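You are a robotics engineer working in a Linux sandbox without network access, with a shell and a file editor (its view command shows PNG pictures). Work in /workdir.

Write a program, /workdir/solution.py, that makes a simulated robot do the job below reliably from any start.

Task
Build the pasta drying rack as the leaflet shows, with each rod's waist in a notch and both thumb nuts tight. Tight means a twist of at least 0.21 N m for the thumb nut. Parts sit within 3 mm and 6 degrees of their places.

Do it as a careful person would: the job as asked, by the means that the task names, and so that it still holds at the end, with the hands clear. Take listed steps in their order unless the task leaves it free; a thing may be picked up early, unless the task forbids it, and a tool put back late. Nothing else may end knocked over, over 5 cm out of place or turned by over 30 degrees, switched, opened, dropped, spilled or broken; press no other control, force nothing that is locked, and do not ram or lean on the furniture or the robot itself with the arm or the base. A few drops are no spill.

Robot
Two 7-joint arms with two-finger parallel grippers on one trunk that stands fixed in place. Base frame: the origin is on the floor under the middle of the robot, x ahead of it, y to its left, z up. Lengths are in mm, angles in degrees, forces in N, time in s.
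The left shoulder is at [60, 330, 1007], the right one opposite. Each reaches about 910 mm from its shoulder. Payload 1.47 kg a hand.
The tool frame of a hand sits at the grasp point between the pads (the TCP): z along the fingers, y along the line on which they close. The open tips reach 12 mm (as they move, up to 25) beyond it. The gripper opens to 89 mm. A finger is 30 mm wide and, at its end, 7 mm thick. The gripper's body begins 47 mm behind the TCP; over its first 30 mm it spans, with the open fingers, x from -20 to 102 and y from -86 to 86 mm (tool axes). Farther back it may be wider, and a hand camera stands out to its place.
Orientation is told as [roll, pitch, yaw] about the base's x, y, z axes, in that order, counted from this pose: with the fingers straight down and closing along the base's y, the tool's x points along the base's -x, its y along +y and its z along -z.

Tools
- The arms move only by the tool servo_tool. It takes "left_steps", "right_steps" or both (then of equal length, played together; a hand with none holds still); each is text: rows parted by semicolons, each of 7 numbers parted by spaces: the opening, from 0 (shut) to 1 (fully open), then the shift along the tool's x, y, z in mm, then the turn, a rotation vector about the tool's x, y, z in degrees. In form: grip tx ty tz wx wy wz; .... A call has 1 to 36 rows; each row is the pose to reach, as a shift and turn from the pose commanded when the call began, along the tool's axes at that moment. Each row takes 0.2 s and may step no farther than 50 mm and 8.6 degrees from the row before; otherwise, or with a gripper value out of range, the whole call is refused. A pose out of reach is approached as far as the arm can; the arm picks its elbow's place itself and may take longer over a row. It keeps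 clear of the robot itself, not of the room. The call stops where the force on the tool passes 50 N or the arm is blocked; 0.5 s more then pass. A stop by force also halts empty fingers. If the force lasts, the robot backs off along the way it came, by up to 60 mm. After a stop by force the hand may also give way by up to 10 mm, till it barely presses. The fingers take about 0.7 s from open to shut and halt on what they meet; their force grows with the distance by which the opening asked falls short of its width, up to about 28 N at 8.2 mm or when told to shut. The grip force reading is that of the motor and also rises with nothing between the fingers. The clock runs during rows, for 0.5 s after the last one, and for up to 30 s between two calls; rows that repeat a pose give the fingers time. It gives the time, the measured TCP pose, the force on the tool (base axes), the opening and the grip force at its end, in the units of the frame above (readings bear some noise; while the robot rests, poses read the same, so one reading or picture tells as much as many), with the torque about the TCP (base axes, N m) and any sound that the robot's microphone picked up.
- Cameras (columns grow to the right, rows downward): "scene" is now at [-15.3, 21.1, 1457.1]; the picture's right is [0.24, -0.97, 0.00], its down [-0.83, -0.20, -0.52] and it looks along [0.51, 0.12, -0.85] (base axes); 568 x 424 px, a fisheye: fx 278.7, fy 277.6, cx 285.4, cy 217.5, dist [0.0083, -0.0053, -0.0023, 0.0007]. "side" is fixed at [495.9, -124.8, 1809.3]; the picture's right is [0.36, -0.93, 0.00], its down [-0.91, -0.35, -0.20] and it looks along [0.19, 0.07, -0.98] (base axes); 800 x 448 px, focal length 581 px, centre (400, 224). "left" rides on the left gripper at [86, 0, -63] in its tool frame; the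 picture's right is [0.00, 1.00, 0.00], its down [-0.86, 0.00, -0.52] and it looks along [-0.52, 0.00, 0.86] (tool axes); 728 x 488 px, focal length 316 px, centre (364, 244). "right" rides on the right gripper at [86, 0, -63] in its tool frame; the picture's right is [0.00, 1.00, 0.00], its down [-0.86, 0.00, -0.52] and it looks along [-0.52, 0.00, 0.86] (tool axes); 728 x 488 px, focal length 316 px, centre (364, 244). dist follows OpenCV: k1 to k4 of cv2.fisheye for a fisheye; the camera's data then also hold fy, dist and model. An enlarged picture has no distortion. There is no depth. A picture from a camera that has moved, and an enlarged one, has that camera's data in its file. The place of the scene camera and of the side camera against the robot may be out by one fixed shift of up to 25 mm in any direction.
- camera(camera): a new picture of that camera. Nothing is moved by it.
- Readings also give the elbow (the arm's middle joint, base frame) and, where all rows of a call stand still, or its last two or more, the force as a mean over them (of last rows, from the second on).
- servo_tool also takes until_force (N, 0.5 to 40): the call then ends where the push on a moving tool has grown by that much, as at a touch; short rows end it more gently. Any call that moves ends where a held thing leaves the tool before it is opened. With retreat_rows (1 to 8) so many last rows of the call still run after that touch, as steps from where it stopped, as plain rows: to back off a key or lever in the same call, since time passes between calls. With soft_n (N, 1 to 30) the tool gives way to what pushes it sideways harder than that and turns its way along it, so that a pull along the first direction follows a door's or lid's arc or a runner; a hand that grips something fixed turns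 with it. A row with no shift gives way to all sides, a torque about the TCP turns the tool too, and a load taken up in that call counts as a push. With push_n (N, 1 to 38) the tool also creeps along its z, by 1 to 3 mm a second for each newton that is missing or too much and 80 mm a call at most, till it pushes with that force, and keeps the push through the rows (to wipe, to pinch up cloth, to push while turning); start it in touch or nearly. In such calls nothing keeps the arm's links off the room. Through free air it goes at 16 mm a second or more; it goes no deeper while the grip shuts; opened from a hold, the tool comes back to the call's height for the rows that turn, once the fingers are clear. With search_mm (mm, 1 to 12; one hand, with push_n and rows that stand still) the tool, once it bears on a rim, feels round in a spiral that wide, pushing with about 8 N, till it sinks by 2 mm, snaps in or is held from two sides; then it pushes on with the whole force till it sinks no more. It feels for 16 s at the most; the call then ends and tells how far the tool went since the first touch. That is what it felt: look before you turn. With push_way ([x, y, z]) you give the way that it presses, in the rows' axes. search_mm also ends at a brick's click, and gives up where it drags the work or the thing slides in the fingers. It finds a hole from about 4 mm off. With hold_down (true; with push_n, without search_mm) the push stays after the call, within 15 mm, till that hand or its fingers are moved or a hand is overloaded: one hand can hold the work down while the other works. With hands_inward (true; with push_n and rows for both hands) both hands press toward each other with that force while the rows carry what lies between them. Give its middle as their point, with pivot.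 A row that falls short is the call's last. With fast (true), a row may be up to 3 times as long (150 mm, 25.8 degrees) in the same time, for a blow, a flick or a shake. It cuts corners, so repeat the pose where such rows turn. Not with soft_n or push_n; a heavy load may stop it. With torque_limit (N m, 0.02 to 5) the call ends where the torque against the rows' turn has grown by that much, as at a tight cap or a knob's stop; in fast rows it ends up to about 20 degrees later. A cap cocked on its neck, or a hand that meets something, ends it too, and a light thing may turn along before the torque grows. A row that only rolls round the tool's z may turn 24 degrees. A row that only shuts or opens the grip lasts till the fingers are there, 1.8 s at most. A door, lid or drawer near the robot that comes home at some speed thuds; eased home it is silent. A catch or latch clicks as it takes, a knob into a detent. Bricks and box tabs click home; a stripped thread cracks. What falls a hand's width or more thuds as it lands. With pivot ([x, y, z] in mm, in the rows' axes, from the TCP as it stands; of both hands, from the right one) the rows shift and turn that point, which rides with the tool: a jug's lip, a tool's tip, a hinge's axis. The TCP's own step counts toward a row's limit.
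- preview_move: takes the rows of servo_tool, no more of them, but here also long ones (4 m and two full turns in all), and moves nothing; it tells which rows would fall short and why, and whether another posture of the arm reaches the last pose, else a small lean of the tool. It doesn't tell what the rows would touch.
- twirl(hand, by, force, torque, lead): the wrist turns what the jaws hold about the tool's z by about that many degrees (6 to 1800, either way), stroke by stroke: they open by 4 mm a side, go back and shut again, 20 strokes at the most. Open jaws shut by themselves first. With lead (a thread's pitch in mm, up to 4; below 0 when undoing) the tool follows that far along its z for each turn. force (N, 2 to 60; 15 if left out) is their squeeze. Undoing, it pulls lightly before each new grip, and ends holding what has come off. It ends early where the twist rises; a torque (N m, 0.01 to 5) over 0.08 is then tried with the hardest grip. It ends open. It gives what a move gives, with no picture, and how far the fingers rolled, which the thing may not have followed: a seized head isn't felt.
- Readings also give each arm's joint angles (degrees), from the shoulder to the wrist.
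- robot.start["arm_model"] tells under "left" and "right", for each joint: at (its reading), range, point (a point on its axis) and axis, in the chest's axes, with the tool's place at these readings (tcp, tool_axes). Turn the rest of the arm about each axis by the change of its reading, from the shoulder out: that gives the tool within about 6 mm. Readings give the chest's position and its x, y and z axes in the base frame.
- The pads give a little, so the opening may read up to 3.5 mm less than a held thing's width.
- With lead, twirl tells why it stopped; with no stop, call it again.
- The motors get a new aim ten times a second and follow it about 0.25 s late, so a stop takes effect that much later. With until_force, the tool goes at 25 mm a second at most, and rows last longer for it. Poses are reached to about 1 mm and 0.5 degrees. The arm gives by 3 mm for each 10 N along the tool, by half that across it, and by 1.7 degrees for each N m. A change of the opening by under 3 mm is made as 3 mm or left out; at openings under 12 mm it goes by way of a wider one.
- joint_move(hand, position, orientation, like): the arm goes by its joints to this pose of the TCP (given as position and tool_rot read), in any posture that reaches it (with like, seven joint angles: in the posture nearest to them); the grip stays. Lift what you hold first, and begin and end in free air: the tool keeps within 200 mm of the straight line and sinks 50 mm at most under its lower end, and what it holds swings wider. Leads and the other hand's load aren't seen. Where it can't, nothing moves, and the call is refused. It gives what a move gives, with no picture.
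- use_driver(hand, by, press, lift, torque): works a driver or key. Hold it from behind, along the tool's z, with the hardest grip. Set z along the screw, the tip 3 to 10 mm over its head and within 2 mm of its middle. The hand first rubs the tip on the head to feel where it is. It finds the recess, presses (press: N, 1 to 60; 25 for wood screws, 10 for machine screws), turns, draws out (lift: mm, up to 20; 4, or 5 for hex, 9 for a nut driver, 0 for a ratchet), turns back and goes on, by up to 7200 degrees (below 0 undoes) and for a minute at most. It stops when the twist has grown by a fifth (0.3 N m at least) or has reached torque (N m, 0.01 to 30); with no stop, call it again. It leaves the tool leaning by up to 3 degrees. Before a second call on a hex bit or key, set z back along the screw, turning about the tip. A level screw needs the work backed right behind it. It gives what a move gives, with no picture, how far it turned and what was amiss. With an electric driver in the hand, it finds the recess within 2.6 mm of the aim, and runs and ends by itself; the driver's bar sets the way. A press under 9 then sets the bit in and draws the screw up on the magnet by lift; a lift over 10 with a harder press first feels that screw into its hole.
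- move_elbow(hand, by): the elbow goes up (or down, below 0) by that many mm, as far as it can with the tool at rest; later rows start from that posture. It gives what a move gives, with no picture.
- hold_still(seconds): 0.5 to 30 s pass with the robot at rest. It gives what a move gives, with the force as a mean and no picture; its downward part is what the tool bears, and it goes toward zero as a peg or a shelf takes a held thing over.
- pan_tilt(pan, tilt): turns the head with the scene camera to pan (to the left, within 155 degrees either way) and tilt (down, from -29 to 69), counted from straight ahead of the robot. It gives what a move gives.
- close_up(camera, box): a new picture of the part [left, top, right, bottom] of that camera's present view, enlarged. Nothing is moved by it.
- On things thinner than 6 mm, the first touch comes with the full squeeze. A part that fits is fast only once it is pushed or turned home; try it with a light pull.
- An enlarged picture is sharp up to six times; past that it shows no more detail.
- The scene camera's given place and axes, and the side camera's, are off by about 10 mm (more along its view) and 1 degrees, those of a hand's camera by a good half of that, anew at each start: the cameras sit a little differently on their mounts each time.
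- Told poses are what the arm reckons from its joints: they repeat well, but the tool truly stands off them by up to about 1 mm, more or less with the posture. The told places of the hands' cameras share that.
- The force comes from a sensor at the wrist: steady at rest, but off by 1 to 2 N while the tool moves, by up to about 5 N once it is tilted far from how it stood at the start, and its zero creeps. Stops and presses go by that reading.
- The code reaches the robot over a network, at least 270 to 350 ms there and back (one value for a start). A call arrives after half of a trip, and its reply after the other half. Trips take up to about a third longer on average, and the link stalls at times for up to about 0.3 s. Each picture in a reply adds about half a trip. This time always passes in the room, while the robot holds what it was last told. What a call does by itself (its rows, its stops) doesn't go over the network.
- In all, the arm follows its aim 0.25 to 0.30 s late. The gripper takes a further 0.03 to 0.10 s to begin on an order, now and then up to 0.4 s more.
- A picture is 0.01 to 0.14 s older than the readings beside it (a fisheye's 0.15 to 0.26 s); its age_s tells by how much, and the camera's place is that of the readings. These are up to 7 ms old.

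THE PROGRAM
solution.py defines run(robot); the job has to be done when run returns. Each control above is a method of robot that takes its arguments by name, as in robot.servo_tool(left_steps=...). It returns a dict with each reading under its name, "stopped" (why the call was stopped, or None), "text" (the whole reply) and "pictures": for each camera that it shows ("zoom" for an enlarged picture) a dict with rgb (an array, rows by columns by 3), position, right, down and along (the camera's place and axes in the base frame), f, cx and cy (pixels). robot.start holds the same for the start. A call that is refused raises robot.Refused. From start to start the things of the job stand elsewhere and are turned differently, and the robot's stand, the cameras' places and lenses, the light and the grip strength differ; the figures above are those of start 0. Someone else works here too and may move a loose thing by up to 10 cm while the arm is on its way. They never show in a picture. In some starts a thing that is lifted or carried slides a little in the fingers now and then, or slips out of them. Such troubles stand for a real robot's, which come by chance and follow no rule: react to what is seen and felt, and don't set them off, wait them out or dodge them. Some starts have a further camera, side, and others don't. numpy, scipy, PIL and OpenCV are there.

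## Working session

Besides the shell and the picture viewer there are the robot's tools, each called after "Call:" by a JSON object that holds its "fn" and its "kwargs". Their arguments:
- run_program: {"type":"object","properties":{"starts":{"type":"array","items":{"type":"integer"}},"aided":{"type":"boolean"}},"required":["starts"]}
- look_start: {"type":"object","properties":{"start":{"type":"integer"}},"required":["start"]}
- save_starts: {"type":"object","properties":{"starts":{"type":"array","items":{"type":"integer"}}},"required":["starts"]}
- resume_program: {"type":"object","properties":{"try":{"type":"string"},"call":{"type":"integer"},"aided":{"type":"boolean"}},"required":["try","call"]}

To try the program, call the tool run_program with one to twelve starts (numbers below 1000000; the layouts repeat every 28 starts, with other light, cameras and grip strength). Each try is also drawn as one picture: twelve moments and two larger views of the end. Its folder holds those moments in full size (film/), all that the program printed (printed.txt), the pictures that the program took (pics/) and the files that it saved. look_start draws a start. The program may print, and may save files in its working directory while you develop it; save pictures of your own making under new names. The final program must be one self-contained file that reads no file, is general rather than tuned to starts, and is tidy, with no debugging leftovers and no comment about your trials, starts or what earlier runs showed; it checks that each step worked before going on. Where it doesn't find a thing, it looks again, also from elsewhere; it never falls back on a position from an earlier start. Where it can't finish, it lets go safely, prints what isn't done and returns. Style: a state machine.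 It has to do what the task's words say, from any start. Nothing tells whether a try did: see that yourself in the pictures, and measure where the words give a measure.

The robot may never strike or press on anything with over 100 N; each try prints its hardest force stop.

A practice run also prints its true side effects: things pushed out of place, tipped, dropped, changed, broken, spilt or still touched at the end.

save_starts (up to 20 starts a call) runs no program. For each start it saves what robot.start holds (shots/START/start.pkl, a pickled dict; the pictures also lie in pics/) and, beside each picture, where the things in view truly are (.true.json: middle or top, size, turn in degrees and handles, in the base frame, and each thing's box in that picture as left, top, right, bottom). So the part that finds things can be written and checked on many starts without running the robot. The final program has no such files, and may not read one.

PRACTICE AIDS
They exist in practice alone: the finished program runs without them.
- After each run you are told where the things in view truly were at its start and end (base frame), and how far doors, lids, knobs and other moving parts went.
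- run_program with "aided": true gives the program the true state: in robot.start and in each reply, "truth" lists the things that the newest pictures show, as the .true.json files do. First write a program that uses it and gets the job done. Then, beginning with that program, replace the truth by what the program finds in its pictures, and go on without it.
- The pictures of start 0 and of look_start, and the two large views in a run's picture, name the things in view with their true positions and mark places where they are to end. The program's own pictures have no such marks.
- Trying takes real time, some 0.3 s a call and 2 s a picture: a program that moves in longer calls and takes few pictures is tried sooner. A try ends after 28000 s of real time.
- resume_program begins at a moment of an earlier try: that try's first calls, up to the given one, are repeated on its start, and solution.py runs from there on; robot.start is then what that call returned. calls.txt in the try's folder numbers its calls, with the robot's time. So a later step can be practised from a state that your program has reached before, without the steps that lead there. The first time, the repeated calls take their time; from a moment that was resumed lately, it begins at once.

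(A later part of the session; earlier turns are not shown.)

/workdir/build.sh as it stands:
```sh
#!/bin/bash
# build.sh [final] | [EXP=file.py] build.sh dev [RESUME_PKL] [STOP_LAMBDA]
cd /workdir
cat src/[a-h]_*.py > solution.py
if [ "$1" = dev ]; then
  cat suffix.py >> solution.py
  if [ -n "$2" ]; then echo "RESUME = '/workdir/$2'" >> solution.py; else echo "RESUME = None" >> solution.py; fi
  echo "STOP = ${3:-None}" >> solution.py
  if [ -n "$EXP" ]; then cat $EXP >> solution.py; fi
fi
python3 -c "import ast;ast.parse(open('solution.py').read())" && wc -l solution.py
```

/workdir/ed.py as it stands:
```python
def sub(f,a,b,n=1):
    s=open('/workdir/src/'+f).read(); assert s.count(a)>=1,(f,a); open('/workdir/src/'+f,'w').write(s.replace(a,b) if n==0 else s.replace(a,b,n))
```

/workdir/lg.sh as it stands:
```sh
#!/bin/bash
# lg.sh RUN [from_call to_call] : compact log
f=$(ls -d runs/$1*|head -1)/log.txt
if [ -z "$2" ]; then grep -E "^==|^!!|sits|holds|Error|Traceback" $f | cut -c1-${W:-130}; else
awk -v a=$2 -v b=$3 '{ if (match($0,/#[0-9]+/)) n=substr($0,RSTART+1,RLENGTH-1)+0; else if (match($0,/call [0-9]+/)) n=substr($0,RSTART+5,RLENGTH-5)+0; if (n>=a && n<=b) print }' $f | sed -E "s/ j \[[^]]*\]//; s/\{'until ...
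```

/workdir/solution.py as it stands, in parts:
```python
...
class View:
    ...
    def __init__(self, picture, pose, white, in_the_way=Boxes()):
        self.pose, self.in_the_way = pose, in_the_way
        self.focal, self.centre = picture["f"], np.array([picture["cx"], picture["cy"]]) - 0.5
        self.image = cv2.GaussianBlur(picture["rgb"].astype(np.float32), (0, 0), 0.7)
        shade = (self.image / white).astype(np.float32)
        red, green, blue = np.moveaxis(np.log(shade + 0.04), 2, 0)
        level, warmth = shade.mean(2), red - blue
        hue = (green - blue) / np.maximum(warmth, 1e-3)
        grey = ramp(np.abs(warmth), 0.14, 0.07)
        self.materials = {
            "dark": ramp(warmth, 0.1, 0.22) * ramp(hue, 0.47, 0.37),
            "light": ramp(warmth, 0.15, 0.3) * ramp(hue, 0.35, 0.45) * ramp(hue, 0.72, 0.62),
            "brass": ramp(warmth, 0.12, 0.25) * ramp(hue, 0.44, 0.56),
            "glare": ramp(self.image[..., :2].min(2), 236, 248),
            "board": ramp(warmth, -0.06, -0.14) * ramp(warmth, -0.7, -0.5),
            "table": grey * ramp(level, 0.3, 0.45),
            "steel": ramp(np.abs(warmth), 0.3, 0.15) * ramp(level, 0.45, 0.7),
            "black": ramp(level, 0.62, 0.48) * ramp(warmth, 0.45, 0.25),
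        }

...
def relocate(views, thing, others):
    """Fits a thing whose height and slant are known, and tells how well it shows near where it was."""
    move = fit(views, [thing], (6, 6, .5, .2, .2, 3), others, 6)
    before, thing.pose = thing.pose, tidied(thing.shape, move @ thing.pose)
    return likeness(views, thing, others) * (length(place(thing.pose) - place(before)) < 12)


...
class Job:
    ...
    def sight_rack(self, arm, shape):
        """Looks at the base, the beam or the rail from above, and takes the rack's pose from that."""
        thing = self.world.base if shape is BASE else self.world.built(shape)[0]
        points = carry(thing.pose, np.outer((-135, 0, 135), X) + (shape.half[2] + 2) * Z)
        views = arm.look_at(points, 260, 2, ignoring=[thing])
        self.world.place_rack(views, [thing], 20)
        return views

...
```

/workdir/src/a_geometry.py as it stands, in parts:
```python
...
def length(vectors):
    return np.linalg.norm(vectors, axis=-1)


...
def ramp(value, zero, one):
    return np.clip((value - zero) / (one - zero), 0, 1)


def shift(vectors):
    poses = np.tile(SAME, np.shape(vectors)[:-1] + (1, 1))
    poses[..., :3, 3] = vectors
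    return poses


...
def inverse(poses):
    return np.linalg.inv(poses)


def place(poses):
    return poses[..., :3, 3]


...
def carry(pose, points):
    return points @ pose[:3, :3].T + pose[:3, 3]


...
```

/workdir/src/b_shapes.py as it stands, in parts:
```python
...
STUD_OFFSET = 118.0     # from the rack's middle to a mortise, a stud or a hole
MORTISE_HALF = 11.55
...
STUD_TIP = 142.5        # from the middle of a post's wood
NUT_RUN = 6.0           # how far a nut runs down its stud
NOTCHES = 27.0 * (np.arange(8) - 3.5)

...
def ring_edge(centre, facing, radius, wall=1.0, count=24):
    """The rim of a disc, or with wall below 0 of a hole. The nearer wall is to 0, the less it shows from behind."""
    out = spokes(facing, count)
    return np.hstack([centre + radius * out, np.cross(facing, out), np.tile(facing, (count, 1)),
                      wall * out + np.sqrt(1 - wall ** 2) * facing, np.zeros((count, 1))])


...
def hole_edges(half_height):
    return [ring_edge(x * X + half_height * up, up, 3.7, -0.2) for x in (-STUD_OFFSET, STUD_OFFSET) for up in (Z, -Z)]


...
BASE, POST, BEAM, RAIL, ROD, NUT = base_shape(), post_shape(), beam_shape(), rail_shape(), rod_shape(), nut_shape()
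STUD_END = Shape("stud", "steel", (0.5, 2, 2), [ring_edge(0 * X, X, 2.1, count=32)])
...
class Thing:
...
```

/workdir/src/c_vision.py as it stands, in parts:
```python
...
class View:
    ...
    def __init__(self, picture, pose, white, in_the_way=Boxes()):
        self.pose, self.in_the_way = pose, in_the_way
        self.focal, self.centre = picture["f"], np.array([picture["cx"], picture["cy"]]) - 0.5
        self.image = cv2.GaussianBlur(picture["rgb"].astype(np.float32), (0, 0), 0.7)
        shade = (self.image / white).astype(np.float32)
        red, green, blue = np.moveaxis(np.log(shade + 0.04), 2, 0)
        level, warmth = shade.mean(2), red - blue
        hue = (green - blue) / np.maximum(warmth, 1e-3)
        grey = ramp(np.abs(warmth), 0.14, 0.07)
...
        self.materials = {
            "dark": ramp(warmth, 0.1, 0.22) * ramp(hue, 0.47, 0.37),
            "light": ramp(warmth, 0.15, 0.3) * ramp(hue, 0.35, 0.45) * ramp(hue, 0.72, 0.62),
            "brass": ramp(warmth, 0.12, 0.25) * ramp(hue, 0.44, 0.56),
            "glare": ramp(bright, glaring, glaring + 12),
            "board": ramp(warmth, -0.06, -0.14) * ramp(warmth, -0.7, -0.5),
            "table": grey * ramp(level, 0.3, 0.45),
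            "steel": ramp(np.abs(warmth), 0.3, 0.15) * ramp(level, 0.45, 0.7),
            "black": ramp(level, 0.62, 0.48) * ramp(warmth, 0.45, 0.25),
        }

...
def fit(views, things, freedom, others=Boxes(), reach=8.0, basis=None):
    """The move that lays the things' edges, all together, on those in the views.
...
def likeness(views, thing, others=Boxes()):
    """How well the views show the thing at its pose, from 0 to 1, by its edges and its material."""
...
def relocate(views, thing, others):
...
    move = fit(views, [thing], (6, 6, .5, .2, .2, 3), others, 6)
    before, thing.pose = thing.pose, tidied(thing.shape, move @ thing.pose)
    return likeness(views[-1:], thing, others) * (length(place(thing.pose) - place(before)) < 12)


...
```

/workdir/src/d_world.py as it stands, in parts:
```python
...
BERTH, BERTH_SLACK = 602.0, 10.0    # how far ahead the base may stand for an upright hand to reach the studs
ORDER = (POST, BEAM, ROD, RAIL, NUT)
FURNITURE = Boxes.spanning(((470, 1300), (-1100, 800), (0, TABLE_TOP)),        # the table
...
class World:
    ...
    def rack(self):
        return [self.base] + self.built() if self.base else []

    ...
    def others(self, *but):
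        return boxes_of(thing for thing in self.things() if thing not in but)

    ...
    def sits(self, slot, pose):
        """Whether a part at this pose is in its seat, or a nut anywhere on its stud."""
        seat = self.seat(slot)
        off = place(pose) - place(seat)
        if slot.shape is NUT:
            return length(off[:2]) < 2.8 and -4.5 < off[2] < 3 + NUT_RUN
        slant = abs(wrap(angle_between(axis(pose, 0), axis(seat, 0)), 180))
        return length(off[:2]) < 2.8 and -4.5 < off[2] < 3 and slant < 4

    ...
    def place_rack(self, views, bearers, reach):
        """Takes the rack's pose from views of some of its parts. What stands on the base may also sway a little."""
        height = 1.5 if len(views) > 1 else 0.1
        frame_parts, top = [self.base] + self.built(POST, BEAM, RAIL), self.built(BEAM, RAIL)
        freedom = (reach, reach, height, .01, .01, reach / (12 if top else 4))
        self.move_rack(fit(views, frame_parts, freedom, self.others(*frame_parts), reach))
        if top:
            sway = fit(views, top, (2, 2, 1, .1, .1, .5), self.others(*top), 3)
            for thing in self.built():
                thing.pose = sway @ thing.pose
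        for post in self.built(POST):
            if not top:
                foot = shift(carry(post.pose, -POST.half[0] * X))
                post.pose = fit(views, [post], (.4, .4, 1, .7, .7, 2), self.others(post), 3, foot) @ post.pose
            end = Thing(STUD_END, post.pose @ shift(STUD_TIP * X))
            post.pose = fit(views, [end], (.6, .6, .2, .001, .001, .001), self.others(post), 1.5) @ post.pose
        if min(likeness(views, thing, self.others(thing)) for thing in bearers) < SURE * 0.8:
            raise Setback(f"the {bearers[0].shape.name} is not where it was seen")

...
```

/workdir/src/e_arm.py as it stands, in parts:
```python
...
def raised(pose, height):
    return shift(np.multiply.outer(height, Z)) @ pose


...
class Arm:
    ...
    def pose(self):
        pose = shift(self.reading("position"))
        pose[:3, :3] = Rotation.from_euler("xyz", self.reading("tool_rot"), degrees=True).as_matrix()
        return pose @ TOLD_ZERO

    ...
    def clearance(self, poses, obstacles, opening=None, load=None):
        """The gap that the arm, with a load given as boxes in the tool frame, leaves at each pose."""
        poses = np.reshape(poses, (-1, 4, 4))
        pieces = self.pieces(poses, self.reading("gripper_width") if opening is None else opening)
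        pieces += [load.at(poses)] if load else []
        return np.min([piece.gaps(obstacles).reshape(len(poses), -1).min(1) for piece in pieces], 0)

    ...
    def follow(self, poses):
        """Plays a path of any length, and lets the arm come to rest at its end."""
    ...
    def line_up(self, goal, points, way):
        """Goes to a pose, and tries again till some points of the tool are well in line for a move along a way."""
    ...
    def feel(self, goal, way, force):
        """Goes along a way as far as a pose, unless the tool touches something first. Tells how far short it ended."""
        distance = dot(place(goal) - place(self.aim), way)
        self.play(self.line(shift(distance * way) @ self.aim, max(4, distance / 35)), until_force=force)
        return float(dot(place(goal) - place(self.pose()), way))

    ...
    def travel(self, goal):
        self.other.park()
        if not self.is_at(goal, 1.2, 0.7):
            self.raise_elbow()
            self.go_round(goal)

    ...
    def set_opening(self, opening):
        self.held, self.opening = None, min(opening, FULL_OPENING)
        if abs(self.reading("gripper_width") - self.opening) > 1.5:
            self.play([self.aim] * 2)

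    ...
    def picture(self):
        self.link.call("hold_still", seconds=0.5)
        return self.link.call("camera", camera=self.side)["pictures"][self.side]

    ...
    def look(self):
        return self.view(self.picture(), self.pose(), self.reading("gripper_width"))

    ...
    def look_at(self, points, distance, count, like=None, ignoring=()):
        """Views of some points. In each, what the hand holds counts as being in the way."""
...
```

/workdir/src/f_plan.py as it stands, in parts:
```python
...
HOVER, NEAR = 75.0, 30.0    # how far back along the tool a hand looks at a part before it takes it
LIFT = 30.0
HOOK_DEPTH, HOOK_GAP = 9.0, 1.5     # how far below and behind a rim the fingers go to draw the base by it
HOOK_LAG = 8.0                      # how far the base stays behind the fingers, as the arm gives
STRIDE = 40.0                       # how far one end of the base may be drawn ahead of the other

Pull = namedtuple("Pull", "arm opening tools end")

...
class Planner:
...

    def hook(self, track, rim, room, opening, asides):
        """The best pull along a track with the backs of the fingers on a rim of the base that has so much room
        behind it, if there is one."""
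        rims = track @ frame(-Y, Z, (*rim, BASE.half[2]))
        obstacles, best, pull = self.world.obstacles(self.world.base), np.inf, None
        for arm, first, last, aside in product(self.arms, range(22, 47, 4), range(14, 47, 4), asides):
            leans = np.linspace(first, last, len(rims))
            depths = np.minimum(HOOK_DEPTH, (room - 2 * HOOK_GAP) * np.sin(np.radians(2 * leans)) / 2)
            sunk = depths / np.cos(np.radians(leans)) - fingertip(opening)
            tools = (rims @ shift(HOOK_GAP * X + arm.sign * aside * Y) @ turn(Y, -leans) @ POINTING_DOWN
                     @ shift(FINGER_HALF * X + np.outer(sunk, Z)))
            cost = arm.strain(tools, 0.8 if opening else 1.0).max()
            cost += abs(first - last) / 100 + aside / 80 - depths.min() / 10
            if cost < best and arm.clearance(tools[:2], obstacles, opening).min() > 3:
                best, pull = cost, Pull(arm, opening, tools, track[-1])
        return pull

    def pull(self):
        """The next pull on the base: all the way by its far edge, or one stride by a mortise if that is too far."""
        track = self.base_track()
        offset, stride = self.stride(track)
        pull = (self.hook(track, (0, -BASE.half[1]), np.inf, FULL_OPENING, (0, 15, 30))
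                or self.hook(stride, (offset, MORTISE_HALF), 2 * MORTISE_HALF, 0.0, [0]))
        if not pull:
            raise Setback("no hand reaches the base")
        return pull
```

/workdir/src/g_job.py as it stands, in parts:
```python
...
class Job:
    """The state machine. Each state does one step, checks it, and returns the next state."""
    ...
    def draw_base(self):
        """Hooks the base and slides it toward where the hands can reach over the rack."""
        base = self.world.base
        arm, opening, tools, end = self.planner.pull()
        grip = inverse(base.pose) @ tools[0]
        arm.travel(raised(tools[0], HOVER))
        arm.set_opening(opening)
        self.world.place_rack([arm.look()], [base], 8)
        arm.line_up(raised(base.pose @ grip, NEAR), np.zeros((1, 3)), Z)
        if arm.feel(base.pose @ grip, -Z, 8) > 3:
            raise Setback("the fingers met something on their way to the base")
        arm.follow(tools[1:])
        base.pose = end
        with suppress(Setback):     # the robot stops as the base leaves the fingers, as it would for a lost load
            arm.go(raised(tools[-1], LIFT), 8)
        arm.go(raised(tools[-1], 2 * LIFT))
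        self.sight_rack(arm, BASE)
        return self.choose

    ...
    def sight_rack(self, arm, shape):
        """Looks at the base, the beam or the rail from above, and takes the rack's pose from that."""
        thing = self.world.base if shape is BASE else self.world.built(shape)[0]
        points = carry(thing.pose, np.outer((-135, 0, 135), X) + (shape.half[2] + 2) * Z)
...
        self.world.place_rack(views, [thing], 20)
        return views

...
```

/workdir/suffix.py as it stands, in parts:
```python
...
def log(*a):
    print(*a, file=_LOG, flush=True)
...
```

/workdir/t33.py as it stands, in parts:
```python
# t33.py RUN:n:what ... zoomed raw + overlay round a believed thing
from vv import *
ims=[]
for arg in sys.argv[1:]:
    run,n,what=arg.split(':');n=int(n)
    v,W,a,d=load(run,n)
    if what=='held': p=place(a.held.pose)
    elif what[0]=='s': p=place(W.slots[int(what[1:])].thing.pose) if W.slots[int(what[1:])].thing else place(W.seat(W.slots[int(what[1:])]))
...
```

```bash
cd /workdir && python3 - <<'E'
from ed import sub
sub('c_vision.py', '''        self.materials = {
''', '''        bright = self.image[..., :2].min(2)
        glaring = np.clip(np.percentile(bright, 90) + 12, 205, 238)
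        self.materials = {
''')
sub('c_vision.py', '''ramp(self.image[..., :2].min(2), 236, 248)''', '''ramp(bright, glaring, glaring + 12)''')
sub('c_vision.py', '''    """Fits a thing whose height and slant are known, and tells how well it shows near where it was."""''',
 '''    """Fits a thing whose height and slant are known, and tells how well the last view shows it near where it was."""''')
sub('c_vision.py', '''    return likeness(views, thing, others) * (length''', '''    return likeness(views[-1:], thing, others) * (length''')
sub('g_job.py', '''views = arm.look_at(points, 260, 2, ignoring=[thing])''', '''views = arm.look_at(points, 260, 2, ignoring=self.world.rack())''')
E
cat dev.py | head -8; awk '/== pick.*rail/{p=1} /== recover/{if(p) exit} p' runs/024_start52/log.txt | sed -E "s/ j \[[^]]*\]//; s/\{'until_force': ([0-9.]+)\}/uf\1/; s/ +/ /g; s/, /,/g; s/array//g" | grep -vE "picture|servo . n[0-9]+ \[" | cut -c1-250
```

```text
import pickle,sys,glob,time,json
for f in sorted(glob.glob('/workdir/src/[a-h]_*.py')): exec(compile(open(f).read(),f,'exec'))
def told_pose(read,h):
    T=shift(read[h+'_position']);T[:3,:3]=Rotation.from_euler('xyz',read[h+'_tool_rot'],degrees=True).as_matrix();return T@np.diag([-1.,1.,-1.,1.])
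SH={'pasta rack base':BASE,'square post':POST,'notched beam':BEAM,'clamp rail':RAIL,'drying rod':ROD,'thumb nut':NUT,'rack rod board':ROD_BOARD,'rack frame board':FRAME_BOARD}
def truth_pose(t):
    yaw=t['yaw']+(90 if t['name'] in('square post','drying rod','rack rod board','rack frame board') else 0)
    T=shift(t['centre'])@turn(Z,yaw)
== pick call 429 real 991 right rail -> rail g3
 #432 move_ r n1 [421.7,-540.3,1061.5] [0.2,14.9,160.1] F [-0.5,0.4,-0.8] w 18.5 t674 
 relocate rail [ 0.1 -0.3 -0.8] [ 705. -304.5 766.1] x[ 1. -0.001 -0.001] z[ 0.001 -0. 1. ] like 0.99
 relocate rail [ 0.1 0.1 -0.2] [ 705.1 -304.4 765.9] x[ 1. -0.001 -0.003] z[ 0.003 -0. 1. ] like 0.98
 #443 servo r n7 uf4 [726.3,-304.3,789.8] [0.3,9.9,-179.9] F [-0.9,0.1,-0.3] w 40.3 t689 
== insert call 445 real 1024 
 rack [('base',[0.0,-0.0,1.0]),('post',[-0.3,-0.2,1.0]),('post',[0.9,0.5,0.9]),('beam',[0.1,-0.1,1.1])] like [0.69] base [604.8 -50. 753.2] 88.1 tips [([608.2,67.2,992.2]),([ 601.2,-165. ,991.7])]
 hold change [-0.2 0. -0.4] [-0. -0.7 -0.1] like 0.86 0.81 0.81
 #469 servo r n8 uf5 [605.7,-26.9,1020.7] [0.0,9.7,-91.5] F [-0.5,-0.2,0.4] w 26.0 t723 stopped in row 5 (right hand): the force on the tool changed by as much as was asked; the commanded pose now lies on the row's lin 
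 #470 servo r n5 {'push_n': 10} [606.0,-26.3,1020.8] [0.7,9.7,-92.2] F [-0.6,-1.1,7.8] w 26.0 t740 ["right joints allow a turn about the tool's z of: [250.0,-120.0]",'the right tool went since the first touch: [0.8,0.6,0.0]']
 #471 servo r n6 uf5 [605.5,-26.4,1021.0] [0.7,9.5,-91.7] F [-0.6,-0.5,1.1] w 26.0 t742 stopped in row 3 (right hand): the force on the tool changed by as much as was asked; the commanded pose now lies on the row's lin 
 hold change [ 0. -0. 0.2] [0. 0. 0.] like 0.86 0.81 0.81
 sits rail False [-0.6 0.4 18.8] 0.2
 rack [('base',[0.4,-0.1,-0.3]),('post',[0.0,-0.0,-0.3]),('post',[1.7,0.8,-0.3]),('beam',[0.5,-0.1,-0.2])] like [0.7] base [605.2 -50.1 752.9] 88.16 tips [([608.2,67.2,991.9]),([ 602.9,-164.2,991.4])]
 hold change [-0. 0.1 0. ] [-0. -0. -0.] like 0.85 0.8 0.8
 #497 servo r n8 uf5 [606.9,-26.4,1020.8] [-0.1,9.6,-91.2] F [-0.5,-0.7,0.5] w 26.0 t772 stopped in row 5 (right hand): the force on the tool changed by as much as was asked; the commanded pose now lies on the row's lin 
 #498 servo r n5 {'push_n': 10} [606.9,-25.0,1020.7] [0.2,9.6,-92.2] F [-0.5,-1.1,7.9] w 26.0 t789 ["right joints allow a turn about the tool's z of: [250.0,-130.0]",'the right tool went since the first touch: [0.4,1.3,0.0]']
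 #499 servo r n6 uf5 [606.8,-26.1,1020.7] [0.1,9.6,-91.3] F [-0.5,-0.6,0.3] w 26.0 t790 stopped in row 3 (right hand): the force on the tool changed by as much as was asked; the commanded pose now lies on the row's lin 
 hold change [-0. -0. -0.2] [ 0. -0.2 0. ] like 0.85 0.8 0.8
 sits rail False [-0.3 1.3 18.8] 0.4
 rack [('base',[-0.2,0.2,-0.1]),('post',[-0.3,0.2,-0.1]),('post',[-1.0,0.8,-0.3]),('beam',[-0.1,0.2,-0.1])] like [0.73] base [604.9 -50. 752.9] 88.07 tips [([607.9,67.5,991.9]),([ 601.9,-163.3,991.1])]
 hold change [0.1 0. 0.1] [-0. 0.1 0. ] like 0.85 0.8 0.8
 #526 servo r n8 uf5 [605.8,-25.9,1020.8] [0.1,9.5,-91.3] F [0.0,-0.5,0.4] w 26.0 t822 stopped in row 5 (right hand): the force on the tool changed by as much as was asked; the commanded pose now lies on the row's lin 
 #527 servo r n5 {'push_n': 10} [605.5,-24.4,1020.7] [0.2,9.5,-92.3] F [-0.6,-0.9,8.2] w 26.0 t840 ["right joints allow a turn about the tool's z of: [240.0,-130.0]",'the right tool went since the first touch: [-0.3,0.9,0.0]']
 #528 servo r n6 uf5 [605.6,-24.8,1020.6] [0.2,9.5,-91.6] F [-1.0,-0.4,-0.1] w 26.0 t841 stopped in row 3 (right hand): the force on the tool changed by as much as was asked; the commanded pose now lies on the row's lin 
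 hold change [-0. -0. 0.] [ 0. -0.1 0. ] like 0.84 0.79 0.81
 sits rail False [-0.7 1.4 19.7] 0.2
 rack [('base',[0.1,-0.0,0.3]),('post',[-0.1,-0.0,0.6]),('post',[0.5,-0.6,0.6]),('beam',[0.3,-0.1,0.5])] like [0.76] base [605.1 -50. 753.2] 88.12 tips [([607.8,67.6,992.4]),([ 602.4,-163.8,991.8])]
!! SETBACK the rail does not go into its seat
```

```bash
cd /workdir && W=150 ./lg.sh 024_start52 445 467 | grep -E "picture|rack"; grep -E "^    rack" runs/024_start52/log.txt | sed -E 's/array//g; s/.*like/like/; s/ +/ /g' | cut -c1-120 | sed -n 3,22p; python3 t33.py 024_start52:449:601,-168,990 024_start52:453:601,-168,990 024_start52:539:601,-168,990 024_start52:535:601,-168,990
```

```text
 #449 picture right
 #453 picture right
 #457 picture right
 #461 picture right
 rack [('base',[0.0,-0.0,1.0]),('post',[-0.3,-0.2,1.0]),('post',[0.9,0.5,0.9]),('beam',[0.1,-0.1,1.1])] like [0.69] base [604.8 -50. 753.2] 88.1 tips 
 #465 picture right
like [0.95] base [603.8 -50.6 754.4] 88.28 tips []
like [0.96] base [603.5 -50.3 754.4] 88.24 tips [([607.8, 65.7, 991.2])]
like [0.87, 0.84] base [603.5 -49.5 754.1] 88.31 tips [([607.9, 67.1, 991.8]), ([ 599.9, -168.3, 992. ])]
like [0.86] base [603.9 -49.5 754.2] 88.18 tips [([607.6, 67. , 992.3]), ([ 599.9, -168.3, 992.4])]
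like [0.88] base [604.2 -49.4 754.1] 88.13 tips [([607.6, 67.1, 992.2]), ([ 600.7, -168.6, 992.3])]
like [0.83] base [604.2 -50.2 754.2] 87.84 tips [([608.1, 66.3, 992.2]), ([ 600.2, -167.9, 992.3])]
like [0.82] base [604.3 -49.9 754.1] 87.91 tips [([608. , 67. , 992.1]), ([ 600.3, -167.6, 991.8])]
like [0.82] base [604.3 -50.2 754.2] 87.87 tips [([608.3, 66.6, 992.3]), ([ 600.1, -167.9, 991.8])]
like [0.83] base [604.3 -50.1 754.1] 87.9 tips [([608.1, 66.7, 992.1]), ([ 600. , -167.9, 991.6])]
like [0.83] base [604.5 -50.4 754.2] 87.95 tips [([608.2, 66.5, 992.3]), ([ 600.3, -168.1, 991.7])]
like [0.85] base [604.4 -50. 754.1] 87.9 tips [([607.9, 66.9, 993.7]), ([ 599.9, -167.4, 993.3])]
like [0.89] base [604.8 -50. 752.2] 87.97 tips [([608.4, 67.3, 991.3]), ([ 600.3, -165.7, 990.8])]
like [0.69] base [604.8 -50. 753.2] 88.1 tips [([608.2, 67.2, 992.2]), ([ 601.2, -165. , 991.7])]
like [0.7] base [605.2 -50.1 752.9] 88.16 tips [([608.2, 67.2, 991.9]), ([ 602.9, -164.2, 991.4])]
like [0.73] base [604.9 -50. 752.9] 88.07 tips [([607.9, 67.5, 991.9]), ([ 601.9, -163.3, 991.1])]
like [0.76] base [605.1 -50. 753.2] 88.12 tips [([607.8, 67.6, 992.4]), ([ 602.4, -163.8, 991.8])]
like [0.9] base [605.3 -49.8 753.1] 88.1 tips [([608.4, 67.6, 992.2]), ([ 602.2, -164.9, 991.4])]
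like [0.82] base [605. -50.2 753.3] 88.1 tips [([608. , 67.3, 992.3]), ([ 601.5, -164.7, 991.7])]
like [0.88] base [605.1 -49.7 753.2] 88.01 tips [([608.2, 67.8, 992.2]), ([ 602.2, -164. , 991.5])]
like [0.86] base [605.3 -50.2 753.2] 88.01 tips [([608.4, 67.2, 992.1]), ([ 602.3, -164. , 991.4])]
```

View /workdir/v/o.png

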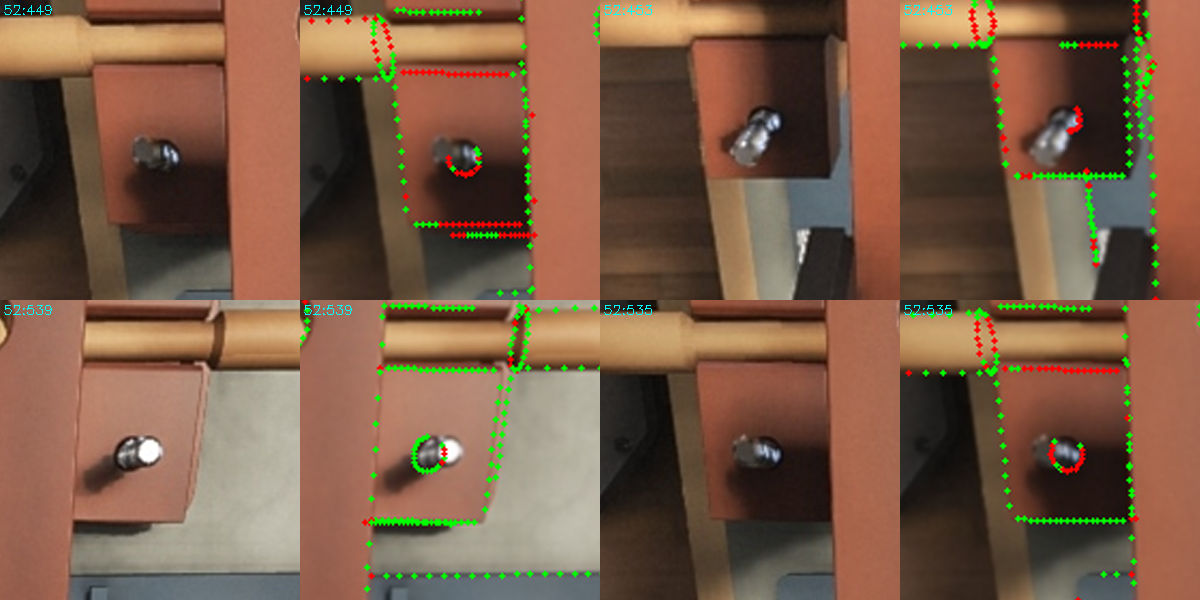

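```bash
cd /workdir && python3 - <<'E'
from ed import sub
sub('d_world.py', '''            if not top:
                foot = shift(carry(post.pose, -POST.half[0] * X))
                post.pose = fit(views, [post], (.4, .4, 1, .7, .7, 2), self.others(post), 3, foot) @ post.pose
            end = Thing(STUD_END, post.pose @ shift(STUD_TIP * X))
            post.pose = fit(views, [end], (.6, .6, .2, .001, .001, .001), self.others(post), 1.5) @ post.pose
''', '''            if top:     # its stud stands in a hole of the topmost part
                to_holes = carry(top[-1].pose, HOLES) - carry(post.pose, STUD_TIP * X)
                post.pose = shift(min(to_holes, key=length) * (1, 1, 0)) @ post.pose
            else:
                foot = shift(carry(post.pose, -POST.half[0] * X))
                post.pose = fit(views, [post], (.4, .4, 1, .7, .7, 2), self.others(post), 3, foot) @ post.pose
            end = Thing(STUD_END, post.pose @ shift(STUD_TIP * X))
            play = fit(views, [end], (.6, .6, .2, .001, .001, .001), self.others(post), 1.5)
            if length(place(play)) < STUD_PLAY:
                post.pose = play @ post.pose
''')
sub('d_world.py', '''ORDER = (POST''', '''STUD_PLAY = 1.3     # how far the end of a stud may be from where the wood round it puts it
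ORDER = (POST''')
sub('b_shapes.py', '''NOTCHES = 27.0''', '''HOLES = np.outer((-STUD_OFFSET, STUD_OFFSET), X)
NOTCHES = 27.0''')
sub('b_shapes.py', '''[ring_edge(x * X + half_height * up, up, 3.7, -0.2) for x in (-STUD_OFFSET, STUD_OFFSET) for up in (Z, -Z)]''',
 '''[ring_edge(hole + half_height * up, up, 3.7, -0.2) for hole in HOLES for up in (Z, -Z)]''')
sub('d_world.py', '''        return length(off[:2]) < 2.8 and -4.5 < off[2] < 3 and slant < 4''',
 '''        return length(off[:2]) < 2.8 and -4.5 < off[2] < (4.5 if slot.shape is ROD else 3) and slant < 4''')
sub('f_plan.py', '''HOOK_DEPTH, HOOK_GAP = 9.0, 1.5     # how far below and behind a rim the fingers go to draw the base by it
HOOK_LAG = 8.0                      # how far the base stays behind the fingers, as the arm gives
''', '''HOOK_DEPTH, HOOK_GAP = 19.0, 1.5    # how far below and behind a rim the fingers go to draw the base by it
HOOK_PRESS = 7.0                    # how much lower they aim in a mortise, which lets only their corner in
HOOK_LAG = 8.0                      # how far the base stays behind the fingers, as the arm gives
''')
sub('f_plan.py', '''            cost += abs(first - last) / 100 + aside / 80 - depths.min() / 10
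            if cost < best and arm.clearance(tools[:2], obstacles, opening).min() > 3:
                best, pull = cost, Pull(arm, opening, tools, track[-1])
''', '''            cost += abs(first - last) / 100 + aside / 80 - depths.min() / 5
            if cost < best and arm.clearance(tools[:2], obstacles, opening).min() > 3:
                best, pull = cost, Pull(arm, opening, tools[0], raised(tools, -press), track[-1])
''')
sub('f_plan.py', '''def hook(self, track, rim, room, opening, asides):''', '''def hook(self, track, rim, room, opening, asides, press):''')
sub('f_plan.py', '''FULL_OPENING, (0, 15, 30))''', '''FULL_OPENING, (0, 15, 30), 0.0)''')
sub('f_plan.py', '''2 * MORTISE_HALF, 0.0, [0]))''', '''2 * MORTISE_HALF, 0.0, [0], HOOK_PRESS))''')
sub('f_plan.py', '''"arm opening tools end"''', '''"arm opening start tools end"''')
sub('g_job.py', '''        arm, opening, tools, end = self.planner.pull()
        grip = inverse(base.pose) @ tools[0]
        arm.travel(raised(tools[0], HOVER))
''', '''        arm, opening, start, tools, end = self.planner.pull()
        grip = inverse(base.pose) @ start
        arm.travel(raised(start, HOVER))
''')
sub('g_job.py', '''        arm.follow(tools[1:])
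''', '''        arm.follow(tools)
''')
E
cat t25.py
```

```text
import warnings;warnings.simplefilter('ignore')
from dev import *
for n in range(0,28,2):
  for dx,dy in ((0,0),(95,0),(80,30),(80,-30)):
    W=truth_world(n);L,A=fake_arms(W);P=Planner(W,A);W.base.pose=shift((dx,dy,0))@W.base.pose
    if W.base.boxes().gap(W.others(W.base))<0: continue
    s='%d base %s %.0f:'%(n,place(W.base.pose)[:2].round(),bearing(axis(W.base.pose,0)))
    for k in range(8):
        if W.is_berthed():break
        try: a,o,tools,end=P.pull()
        except Setback: s+=' NONE';break
        L.put(a,a.homes()[0]);ok=next(a.routes(raised(tools[0],HOVER)),None) is not None
        W.base.pose=end;s+=' | %s%s%s L%.0f-%.0f %.0f %.0f'%(a.side[0],'E' if o else 'M','' if ok else ' NOROUTE',*angle_between(axis(tools[[0,-1]],2),-Z),end[0,3],bearing(axis(end,0)))
    print(s)
```

```bash
cd /workdir && sed -i 's/a,o,tools,end=P.pull()/a,o,_,tools,end=P.pull()/' t25.py && time python3 t25.py | cut -c1-190
```

```text
0 base [762. -49.] 89: | rE L46-42 594 89
0 base [857. -49.] 89: | lM L42-42 837 99 | rM L34-34 805 83 | lM L34-34 772 99 | rM L26-26 737 83 | rE L42-38 594 89
0 base [842. -19.] 89: | lM L38-38 824 98 | rM L30-30 787 81 | lM L30-30 753 97 | rM L22-22 720 81 | rE L38-30 594 90
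0 base [842. -79.] 89: | lM L42-42 823 98 | rM L30-30 791 82 | lM L34-34 758 98 | rE L42-30 594 92
2 base [ 733. -201.] 89: | rE L26-14 594 89
2 base [ 828. -201.] 89: | rM L34-30 810 97 | rM L22-22 776 81 | rE L42-18 594 90
2 base [ 813. -231.] 89: | rM L30-26 791 100 | rM L22-22 753 81 | rE L30-14 594 90
4 base [ 768. -174.] 86: | rE L34-22 594 89
4 base [ 863. -174.] 86: | rM L46-42 835 99 | rM L30-26 796 80 | rM L34-30 758 99 | rE L30-22 594 90
4 base [ 848. -144.] 86: | rM L46-42 822 99 | rM L26-26 786 81 | rE L46-22 594 90
6 base [ 735. -200.] 90: | rE L26-14 594 90
6 base [ 830. -200.] 90: | rM L26-26 812 81 | rM L34-30 778 98 | rM L22-22 742 81 | rE L30-14 594 90
6 base [ 815. -230.] 90: | rM L22-22 799 82 | rM L30-26 762 99 | rE L30-18 594 90
8 base [ 734. -250.] 94: | rE L26-14 594 91
8 base [ 829. -250.] 94: | rM L26-26 805 82 | rM L26-26 771 99 | rM L22-18 738 82 | rE L26-14 594 88
8 base [ 814. -220.] 94: | rM L22-22 791 83 | rM L26-26 760 98 | rE L30-18 594 92
8 base [ 814. -280.] 94: | rM L22-22 791 83 | rM L22-22 758 98 | rE L30-14 594 89
10 base [751. -97.] 92: | rE L34-26 594 92
10 base [846. -97.] 92: | rM L30-30 827 83 | lM L42-42 796 98 | rM L22-22 764 82 | rE L42-30 594 88
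12 base [ 747. -149.] 89: | rE L30-22 594 89
12 base [ 842. -149.] 89: | rM L42-42 823 98 | rM L26-26 787 80 | rE L46-22 594 89
12 base [ 827. -119.] 89: | lM L46-46 809 97 | rM L26-26 775 81 | rE L46-26 594 90
14 base [ 746. -201.] 94: | rE L30-18 594 91
14 base [ 841. -201.] 94: | rM L26-26 816 82 | rM L34-30 780 99 | rM L22-22 745 81 | rE L30-18 594 87
14 base [ 826. -171.] 94: | rM L26-26 802 82 | rM L34-30 769 99 | rE L38-22 594 93
16 base [ 731. -156.] 77: | rE L30-18 594 89
16 base [ 826. -156.] 77: | rM L46-38 781 99 | rM L22-22 745 81 | rE L34-18 594 87
16 base [ 811. -126.] 77: | lM L42-42 769 98 | rE L38-26 594 92
16 base [ 811. -186.] 77: | rM L46-30 769 98 | rE L38-18 594 92
18 base [740. -50.] 90: | rE L38-38 594 90
18 base [835. -50.] 90: | rM L30-30 817 81 | lM L34-34 780 99 | rM L26-26 745 81 | rE L46-42 594 87
18 base [820. -20.] 90: | rM L30-30 803 82 | lM L30-30 770 98 | rM L26-26 737 82 | rE L46-46 594 88
18 base [820. -80.] 90: | rM L26-26 803 82 | lM L34-34 766 99 | rM L22-22 730 82 | rE L38-26 594 91
20 base [ 752. -152.] 90: | rE L34-22 594 90
20 base [ 847. -152.] 90: | rM L30-30 828 81 | rM L46-38 790 99 | rM L22-22 752 81 | rE L34-18 594 90
22 base [ 755. -101.] 90: | rE L38-26 594 90
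22 base [ 850. -101.] 90: | rM L30-30 831 81 | lM L42-42 792 99 | rM L22-22 754 81 | rE L42-26 594 90
22 base [835. -71.] 90: | rM L30-30 817 81 | lM L38-38 780 99 | rM L22-22 745 81 | rE L38-38 594 87
24 base [778. -52.] 86: | lM L30-30 754 98 | rE L42-30 594 92
24 base [873. -52.] 86: | lM L46-46 852 96 | rM L34-34 825 83 | lM L38-38 794 98 | rM L26-26 762 82 | rE L42-38 594 88
24 base [858. -22.] 86: | lM L38-38 831 99 | rM L34-34 796 83 | lM L30-30 764 98 | rM L26-26 730 82 | rE L46-42 594 88
26 base [ 745. -243.] 89: | rE L26-14 594 89
26 base [ 840. -243.] 89: | rM L34-30 821 98 | rM L26-22 785 80 | rM L26-22 749 98 | rE L26-18 594 92
26 base [ 825. -213.] 89: | rM L34-30 808 97 | rM L22-22 774 81 | rE L38-18 594 90
26 base [ 825. -273.] 89: | rM L30-26 808 97 | rM L22-22 774 81 | rE L38-18 594 90
real	1m8.774s
user	1m8.725s
sys	0m0.175s
```

```bash
cd /workdir && ./build.sh dev "" "lambda job,name: job.setbacks>=3 or (job.world.base and job.world.is_berthed() and name=='choose')"
```

```text
2210 solution.py
```

Call:
{"fn": "run_program", "kwargs": {"starts": [36,54,52], "aided": true}}

```text
start 36: the program ran to its end; ended at 85 s after 43 calls; force stops 0; side effects: none; picture: runs/025_start36/film.png
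truly, at the start (base frame, mm): pasta rack base middle [734.0, -250.0, 754.0], turned -86.0 degrees; square post middle [728.0, -565.0, 771.0], turned -92.0 degrees; square post middle [726.0, -615.0, 771.0], turned -92.0 degrees; notched beam middle [730.0, -453.0, 770.0], turned -2.0 degrees; clamp rail middle [728.0, -511.0, 766.0], turned -2.0 degrees; drying rod middle [673.0, 197.0, 768.0], turned -84.0 degrees; drying rod middle [677.0, 166.0, 768.0], turned -84.0 degrees; drying rod middle [680.0, 135.0, 768.0], turned -84.0 degrees; drying rod middle [684.0, 104.0, 768.0], turned -84.0 degrees; drying rod middle [687.0, 73.0, 768.0], turned -84.0 degrees; drying rod middle [691.0, 43.0, 768.0], turned -84.0 degrees; drying rod middle [694.0, 12.0, 768.0], turned -84.0 degrees; drying rod middle [697.0, -19.0, 768.0], turned -84.0 degrees; thumb nut middle [750.0, -701.0, 750.0], turned 122.0 degrees; thumb nut middle [591.0, -693.0, 750.0], turned -109.0 degrees
truly, at the end (base frame, mm): pasta rack base middle [607.0, -253.0, 754.0], turned -78.0 degrees; square post middle [728.0, -565.0, 771.0], turned -92.0 degrees; square post middle [726.0, -615.0, 771.0], turned -92.0 degrees; notched beam middle [730.0, -453.0, 770.0], turned -2.0 degrees; clamp rail middle [728.0, -511.0, 766.0], turned -2.0 degrees; drying rod middle [673.0, 197.0, 768.0], turned -84.0 degrees; drying rod middle [677.0, 166.0, 768.0], turned -84.0 degrees; drying rod middle [680.0, 135.0, 768.0], turned -84.0 degrees; drying rod middle [684.0, 104.0, 768.0], turned -84.0 degrees; drying rod middle [687.0, 73.0, 768.0], turned -84.0 degrees; drying rod middle [691.0, 43.0, 768.0], turned -84.0 degrees; drying rod middle [694.0, 12.0, 768.0], turned -84.0 degrees; drying rod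 middle [697.0, -19.0, 768.0], turned -84.0 degrees; thumb nut middle [750.0, -701.0, 750.0], turned 122.0 degrees; thumb nut middle [591.0, -693.0, 750.0], turned -109.0 degrees; rack frame board middle [726.0, -557.0, 750.0], turned -92.0 degrees
calls 43 real 131

start 54: the program ran to its end; ended at 118 s after 67 calls; force stops 0; side effects: none; picture: runs/025_start54/film.png
truly, at the start (base frame, mm): pasta rack base middle [745.0, -243.0, 754.0], turned -91.0 degrees; square post middle [727.0, -572.0, 771.0], turned -93.0 degrees; square post middle [724.0, -622.0, 771.0], turned -93.0 degrees; notched beam middle [730.0, -460.0, 770.0], turned -3.0 degrees; clamp rail middle [727.0, -518.0, 766.0], turned -3.0 degrees; drying rod middle [687.0, 196.0, 768.0], turned -88.0 degrees; drying rod middle [688.0, 165.0, 768.0], turned -88.0 degrees; drying rod middle [689.0, 134.0, 768.0], turned -88.0 degrees; drying rod middle [690.0, 103.0, 768.0], turned -88.0 degrees; drying rod middle [691.0, 72.0, 768.0], turned -88.0 degrees; drying rod middle [692.0, 41.0, 768.0], turned -88.0 degrees; drying rod middle [693.0, 10.0, 768.0], turned -88.0 degrees; drying rod middle [694.0, -21.0, 768.0], turned -88.0 degrees; thumb nut middle [790.0, -735.0, 748.0], turned 124.0 degrees; thumb nut middle [570.0, -700.0, 748.0], turned 161.0 degrees
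truly, at the end (base frame, mm): pasta rack base middle [609.0, -236.0, 754.0], turned -104.0 degrees; square post middle [727.0, -572.0, 771.0], turned -93.0 degrees; square post middle [724.0, -622.0, 771.0], turned -93.0 degrees; notched beam middle [730.0, -460.0, 770.0], turned -3.0 degrees; clamp rail middle [727.0, -518.0, 766.0], turned -3.0 degrees; drying rod middle [687.0, 196.0, 768.0], turned -88.0 degrees; drying rod middle [688.0, 165.0, 768.0], turned -88.0 degrees; drying rod middle [689.0, 134.0, 768.0], turned -88.0 degrees; drying rod middle [690.0, 103.0, 768.0], turned -88.0 degrees; drying rod middle [691.0, 72.0, 768.0], turned -88.0 degrees; drying rod middle [692.0, 41.0, 768.0], turned -88.0 degrees; drying rod middle [693.0, 10.0, 768.0], turned -88.0 degrees; drying rod middle [694.0, -21.0, 768.0], turned -88.0 degrees; thumb nut middle [790.0, -735.0, 748.0], turned 124.0 degrees; thumb nut middle [570.0, -700.0, 748.0], turned 161.0 degrees; rack rod board middle [691.0, 88.0, 754.0], turned -88.0 degrees
Setback in draw_base: the base is not where it was seen.
calls 67 real 180

start 52: the program ran to its end; ended at 213 s after 118 calls; force stops 0; side effects: none; picture: runs/025_start52/film.png
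truly, at the start (base frame, mm): pasta rack base middle [778.0, -52.0, 754.0], turned -94.0 degrees; square post middle [707.0, -358.0, 771.0], turned -90.0 degrees; square post middle [707.0, -408.0, 771.0], turned -90.0 degrees; notched beam middle [705.0, -246.0, 770.0], turned 0.0 degrees; clamp rail middle [705.0, -304.0, 766.0], turned 0.0 degrees; drying rod middle [714.0, 384.0, 768.0], turned -99.0 degrees; drying rod middle [709.0, 353.0, 768.0], turned -99.0 degrees; drying rod middle [705.0, 323.0, 768.0], turned -99.0 degrees; drying rod middle [700.0, 292.0, 768.0], turned -99.0 degrees; drying rod middle [695.0, 261.0, 768.0], turned -99.0 degrees; drying rod middle [690.0, 231.0, 768.0], turned -99.0 degrees; drying rod middle [686.0, 200.0, 768.0], turned -99.0 degrees; drying rod middle [681.0, 170.0, 768.0], turned -99.0 degrees; thumb nut middle [769.0, -513.0, 748.0], turned -104.0 degrees; thumb nut middle [620.0, -517.0, 748.0], turned 125.0 degrees; rack frame board middle [705.0, -350.0, 750.0], turned -90.0 degrees
truly, at the end (base frame, mm): pasta rack base middle [601.0, -73.0, 754.0], turned -89.0 degrees; square post middle [707.0, -358.0, 771.0], turned -90.0 degrees; square post middle [707.0, -408.0, 771.0], turned -90.0 degrees; notched beam middle [660.0, -620.0, 750.0], turned -30.0 degrees; clamp rail middle [705.0, -304.0, 766.0], turned 0.0 degrees; drying rod middle [714.0, 384.0, 768.0], turned -99.0 degrees; drying rod middle [709.0, 353.0, 768.0], turned -99.0 degrees; drying rod middle [705.0, 323.0, 768.0], turned -99.0 degrees; drying rod middle [700.0, 292.0, 768.0], turned -99.0 degrees; drying rod middle [695.0, 261.0, 768.0], turned -99.0 degrees; drying rod middle [690.0, 231.0, 768.0], turned -99.0 degrees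; drying rod middle [686.0, 200.0, 768.0], turned -99.0 degrees; drying rod middle [681.0, 170.0, 768.0], turned -99.0 degrees; thumb nut middle [769.0, -513.0, 748.0], turned -104.0 degrees; thumb nut middle [620.0, -517.0, 748.0], turned 125.0 degrees; rack frame board middle [705.0, -350.0, 750.0], turned -90.0 degrees
Setback in draw_base: the base is not where it was seen.
calls 118 real 314
```

```bash
cd /workdir && for s in 36 54 52; do echo "--- $s"; awk '/== draw_base/{p=1} /== (choose|recover)/{p=0} p' runs/025_start$s/log.txt | grep -A1 -E "until_force|rack|SETB" | grep -vE "^--|n[23] " | sed -E "s/ j \[[^]]*\]//; s/\{'until_force': ([0-9.]+)\}/uf\1/; s/ +/ /g; s/, /,/g" | cut -c1-110 | head -24; done
```

```text
--- 36
 rack [('base',[-0.3,-0.0,-0.2])] like [0.96] base [ 733.4 -250. 754.5] 94.39 tips []
 #32 servo r n8 uf8 [828.0,-243.1,767.9] [-0.1,25.8,-175.8] F [0.0,0.1,0.1] w 88.8 t68 
 #33 servo r n22 [695.1,-248.2,776.9] [0.7,15.3,-178.1] F [6.3,-0.1,11.4] w 88.0 t73 
 rack [('base',[13.0,-3.5,-0.0])] like [0.85] base [ 607. -253.5 754.7] 102.14 tips []
--- 54
 rack [('base',[-0.2,-0.2,0.0])] like [1.0] base [ 744.9 -242.7 754.3] 89.43 tips []
 #34 servo r n8 uf8 [839.2,-243.0,766.7] [0.3,26.1,179.6] F [-1.1,1.0,1.1] w 88.8 t71 
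 #35 servo r n22 [695.4,-242.8,778.2] [-1.3,15.2,178.6] F [6.2,1.3,12.1] w 88.8 t76 
 rack [('base',[4.0,8.9,0.4])] like [0.36] base [ 598. -233.6 754.7] 81.92 tips []
!! SETBACK the base is not where it was seen
--- 52
 rack [('base',[-0.4,-0.2,-0.2])] like [0.98] base [777.7 -52.3 754.7] 85.71 tips []
 #33 servo l n8 uf8 [783.5,65.4,788.9] [-0.2,30.3,175.8] F [-0.2,0.1,-1.0] w 0.0 t69 
 #34 servo l n8 [729.8,66.9,786.8] [0.6,30.4,-170.2] F [4.9,1.0,2.3] w 0.0 t71 
 rack [('base',[-3.1,-14.0,-0.7])] like [0.14] base [746.2 -64.6 754.2] 95.47 tips []
!! SETBACK the base is not where it was seen
== draw_base call 98 real 271 
 rack [('base',[-0.6,-0.3,-0.2])] like [0.96] base [659.8 -72.9 753.9] 95.65 tips []
 #107 servo r n8 uf8 [753.7,-63.2,765.9] [-0.1,22.2,-174.6] F [-0.4,0.2,0.0] w 88.9 t195 
 #108 servo r n22 [695.1,-64.7,775.4] [0.5,19.0,-179.6] F [9.0,0.1,6.4] w 88.9 t200 
 rack [('base',[7.4,-10.1,0.0])] like [0.96] base [601.4 -72.7 754.1] 90.47 tips []
```

```bash
cd /workdir && cat > x5.py <<'E'
def _draw(self):
    base = self.world.base
    arm, opening, start, tools, end = self.planner.pull()
    grip = inverse(base.pose) @ start
    arm.travel(raised(start, HOVER))
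    arm.set_opening(opening)
    self.world.place_rack([arm.look()], [base], 8)
    arm.line_up(raised(base.pose @ grip, NEAR), np.zeros((1, 3)), Z)
    arm.feel(base.pose @ grip, -Z, 8)
    for i in range(0, 21, 3):
        arm.play(tools[i:i + 3]); arm.aim = tools[i + 2]
        r = arm.link.readings
        log('   AIM', place(tools[i + 2]).round(1), 'off', (place(arm.pose()) - place(tools[i + 2])).round(1), r['right_force'], r['right_ft_torque'])
        arm.picture(); r = arm.link.readings
        log('   later', (place(arm.pose()) - place(tools[i + 2])).round(1), r['right_force'], [(t['centre'], t['yaw'], t.get('tilt')) for t in _T['t'] if 'base' in t['name']])
    return None
Job.draw_base = _draw
E
EXP=x5.py ./build.sh dev
```

```text
2227 solution.py
```

Call:
{"fn": "run_program", "kwargs": {"starts": [54], "aided": true}}

```text
start 54: the program ran to its end; ended at 93 s after 54 calls; force stops 0; side effects: rack base is still touched; picture: runs/026_start54/film.png
truly, at the start (base frame, mm): pasta rack base middle [745.0, -243.0, 754.0], turned -91.0 degrees; square post middle [727.0, -572.0, 771.0], turned -93.0 degrees; square post middle [724.0, -622.0, 771.0], turned -93.0 degrees; notched beam middle [730.0, -460.0, 770.0], turned -3.0 degrees; clamp rail middle [727.0, -518.0, 766.0], turned -3.0 degrees; drying rod middle [687.0, 196.0, 768.0], turned -88.0 degrees; drying rod middle [688.0, 165.0, 768.0], turned -88.0 degrees; drying rod middle [689.0, 134.0, 768.0], turned -88.0 degrees; drying rod middle [690.0, 103.0, 768.0], turned -88.0 degrees; drying rod middle [691.0, 72.0, 768.0], turned -88.0 degrees; drying rod middle [692.0, 41.0, 768.0], turned -88.0 degrees; drying rod middle [693.0, 10.0, 768.0], turned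 -88.0 degrees; drying rod middle [694.0, -21.0, 768.0], turned -88.0 degrees; thumb nut middle [790.0, -735.0, 748.0], turned 124.0 degrees; thumb nut middle [570.0, -700.0, 748.0], turned 161.0 degrees
truly, at the end (base frame, mm): pasta rack base middle [606.0, -241.0, 754.0], turned -91.0 degrees; square post middle [727.0, -572.0, 771.0], turned -93.0 degrees; square post middle [724.0, -622.0, 771.0], turned -93.0 degrees; notched beam middle [730.0, -460.0, 770.0], turned -3.0 degrees; clamp rail middle [727.0, -518.0, 766.0], turned -3.0 degrees; drying rod middle [687.0, 196.0, 768.0], turned -88.0 degrees; drying rod middle [688.0, 165.0, 768.0], turned -88.0 degrees; drying rod middle [689.0, 134.0, 768.0], turned -88.0 degrees; drying rod middle [690.0, 103.0, 768.0], turned -88.0 degrees; drying rod middle [691.0, 72.0, 768.0], turned -88.0 degrees; drying rod middle [692.0, 41.0, 768.0], turned -88.0 degrees; drying rod middle [693.0, 10.0, 768.0], turned -88.0 degrees; drying rod middle [694.0, -21.0, 768.0], turned -88.0 degrees; thumb nut middle [790.0, -735.0, 748.0], turned 124.0 degrees; thumb nut middle [570.0, -700.0, 748.0], turned 161.0 degrees; rack frame board middle [725.0, -564.0, 750.0], turned -93.0 degrees
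calls 54 real 127
```

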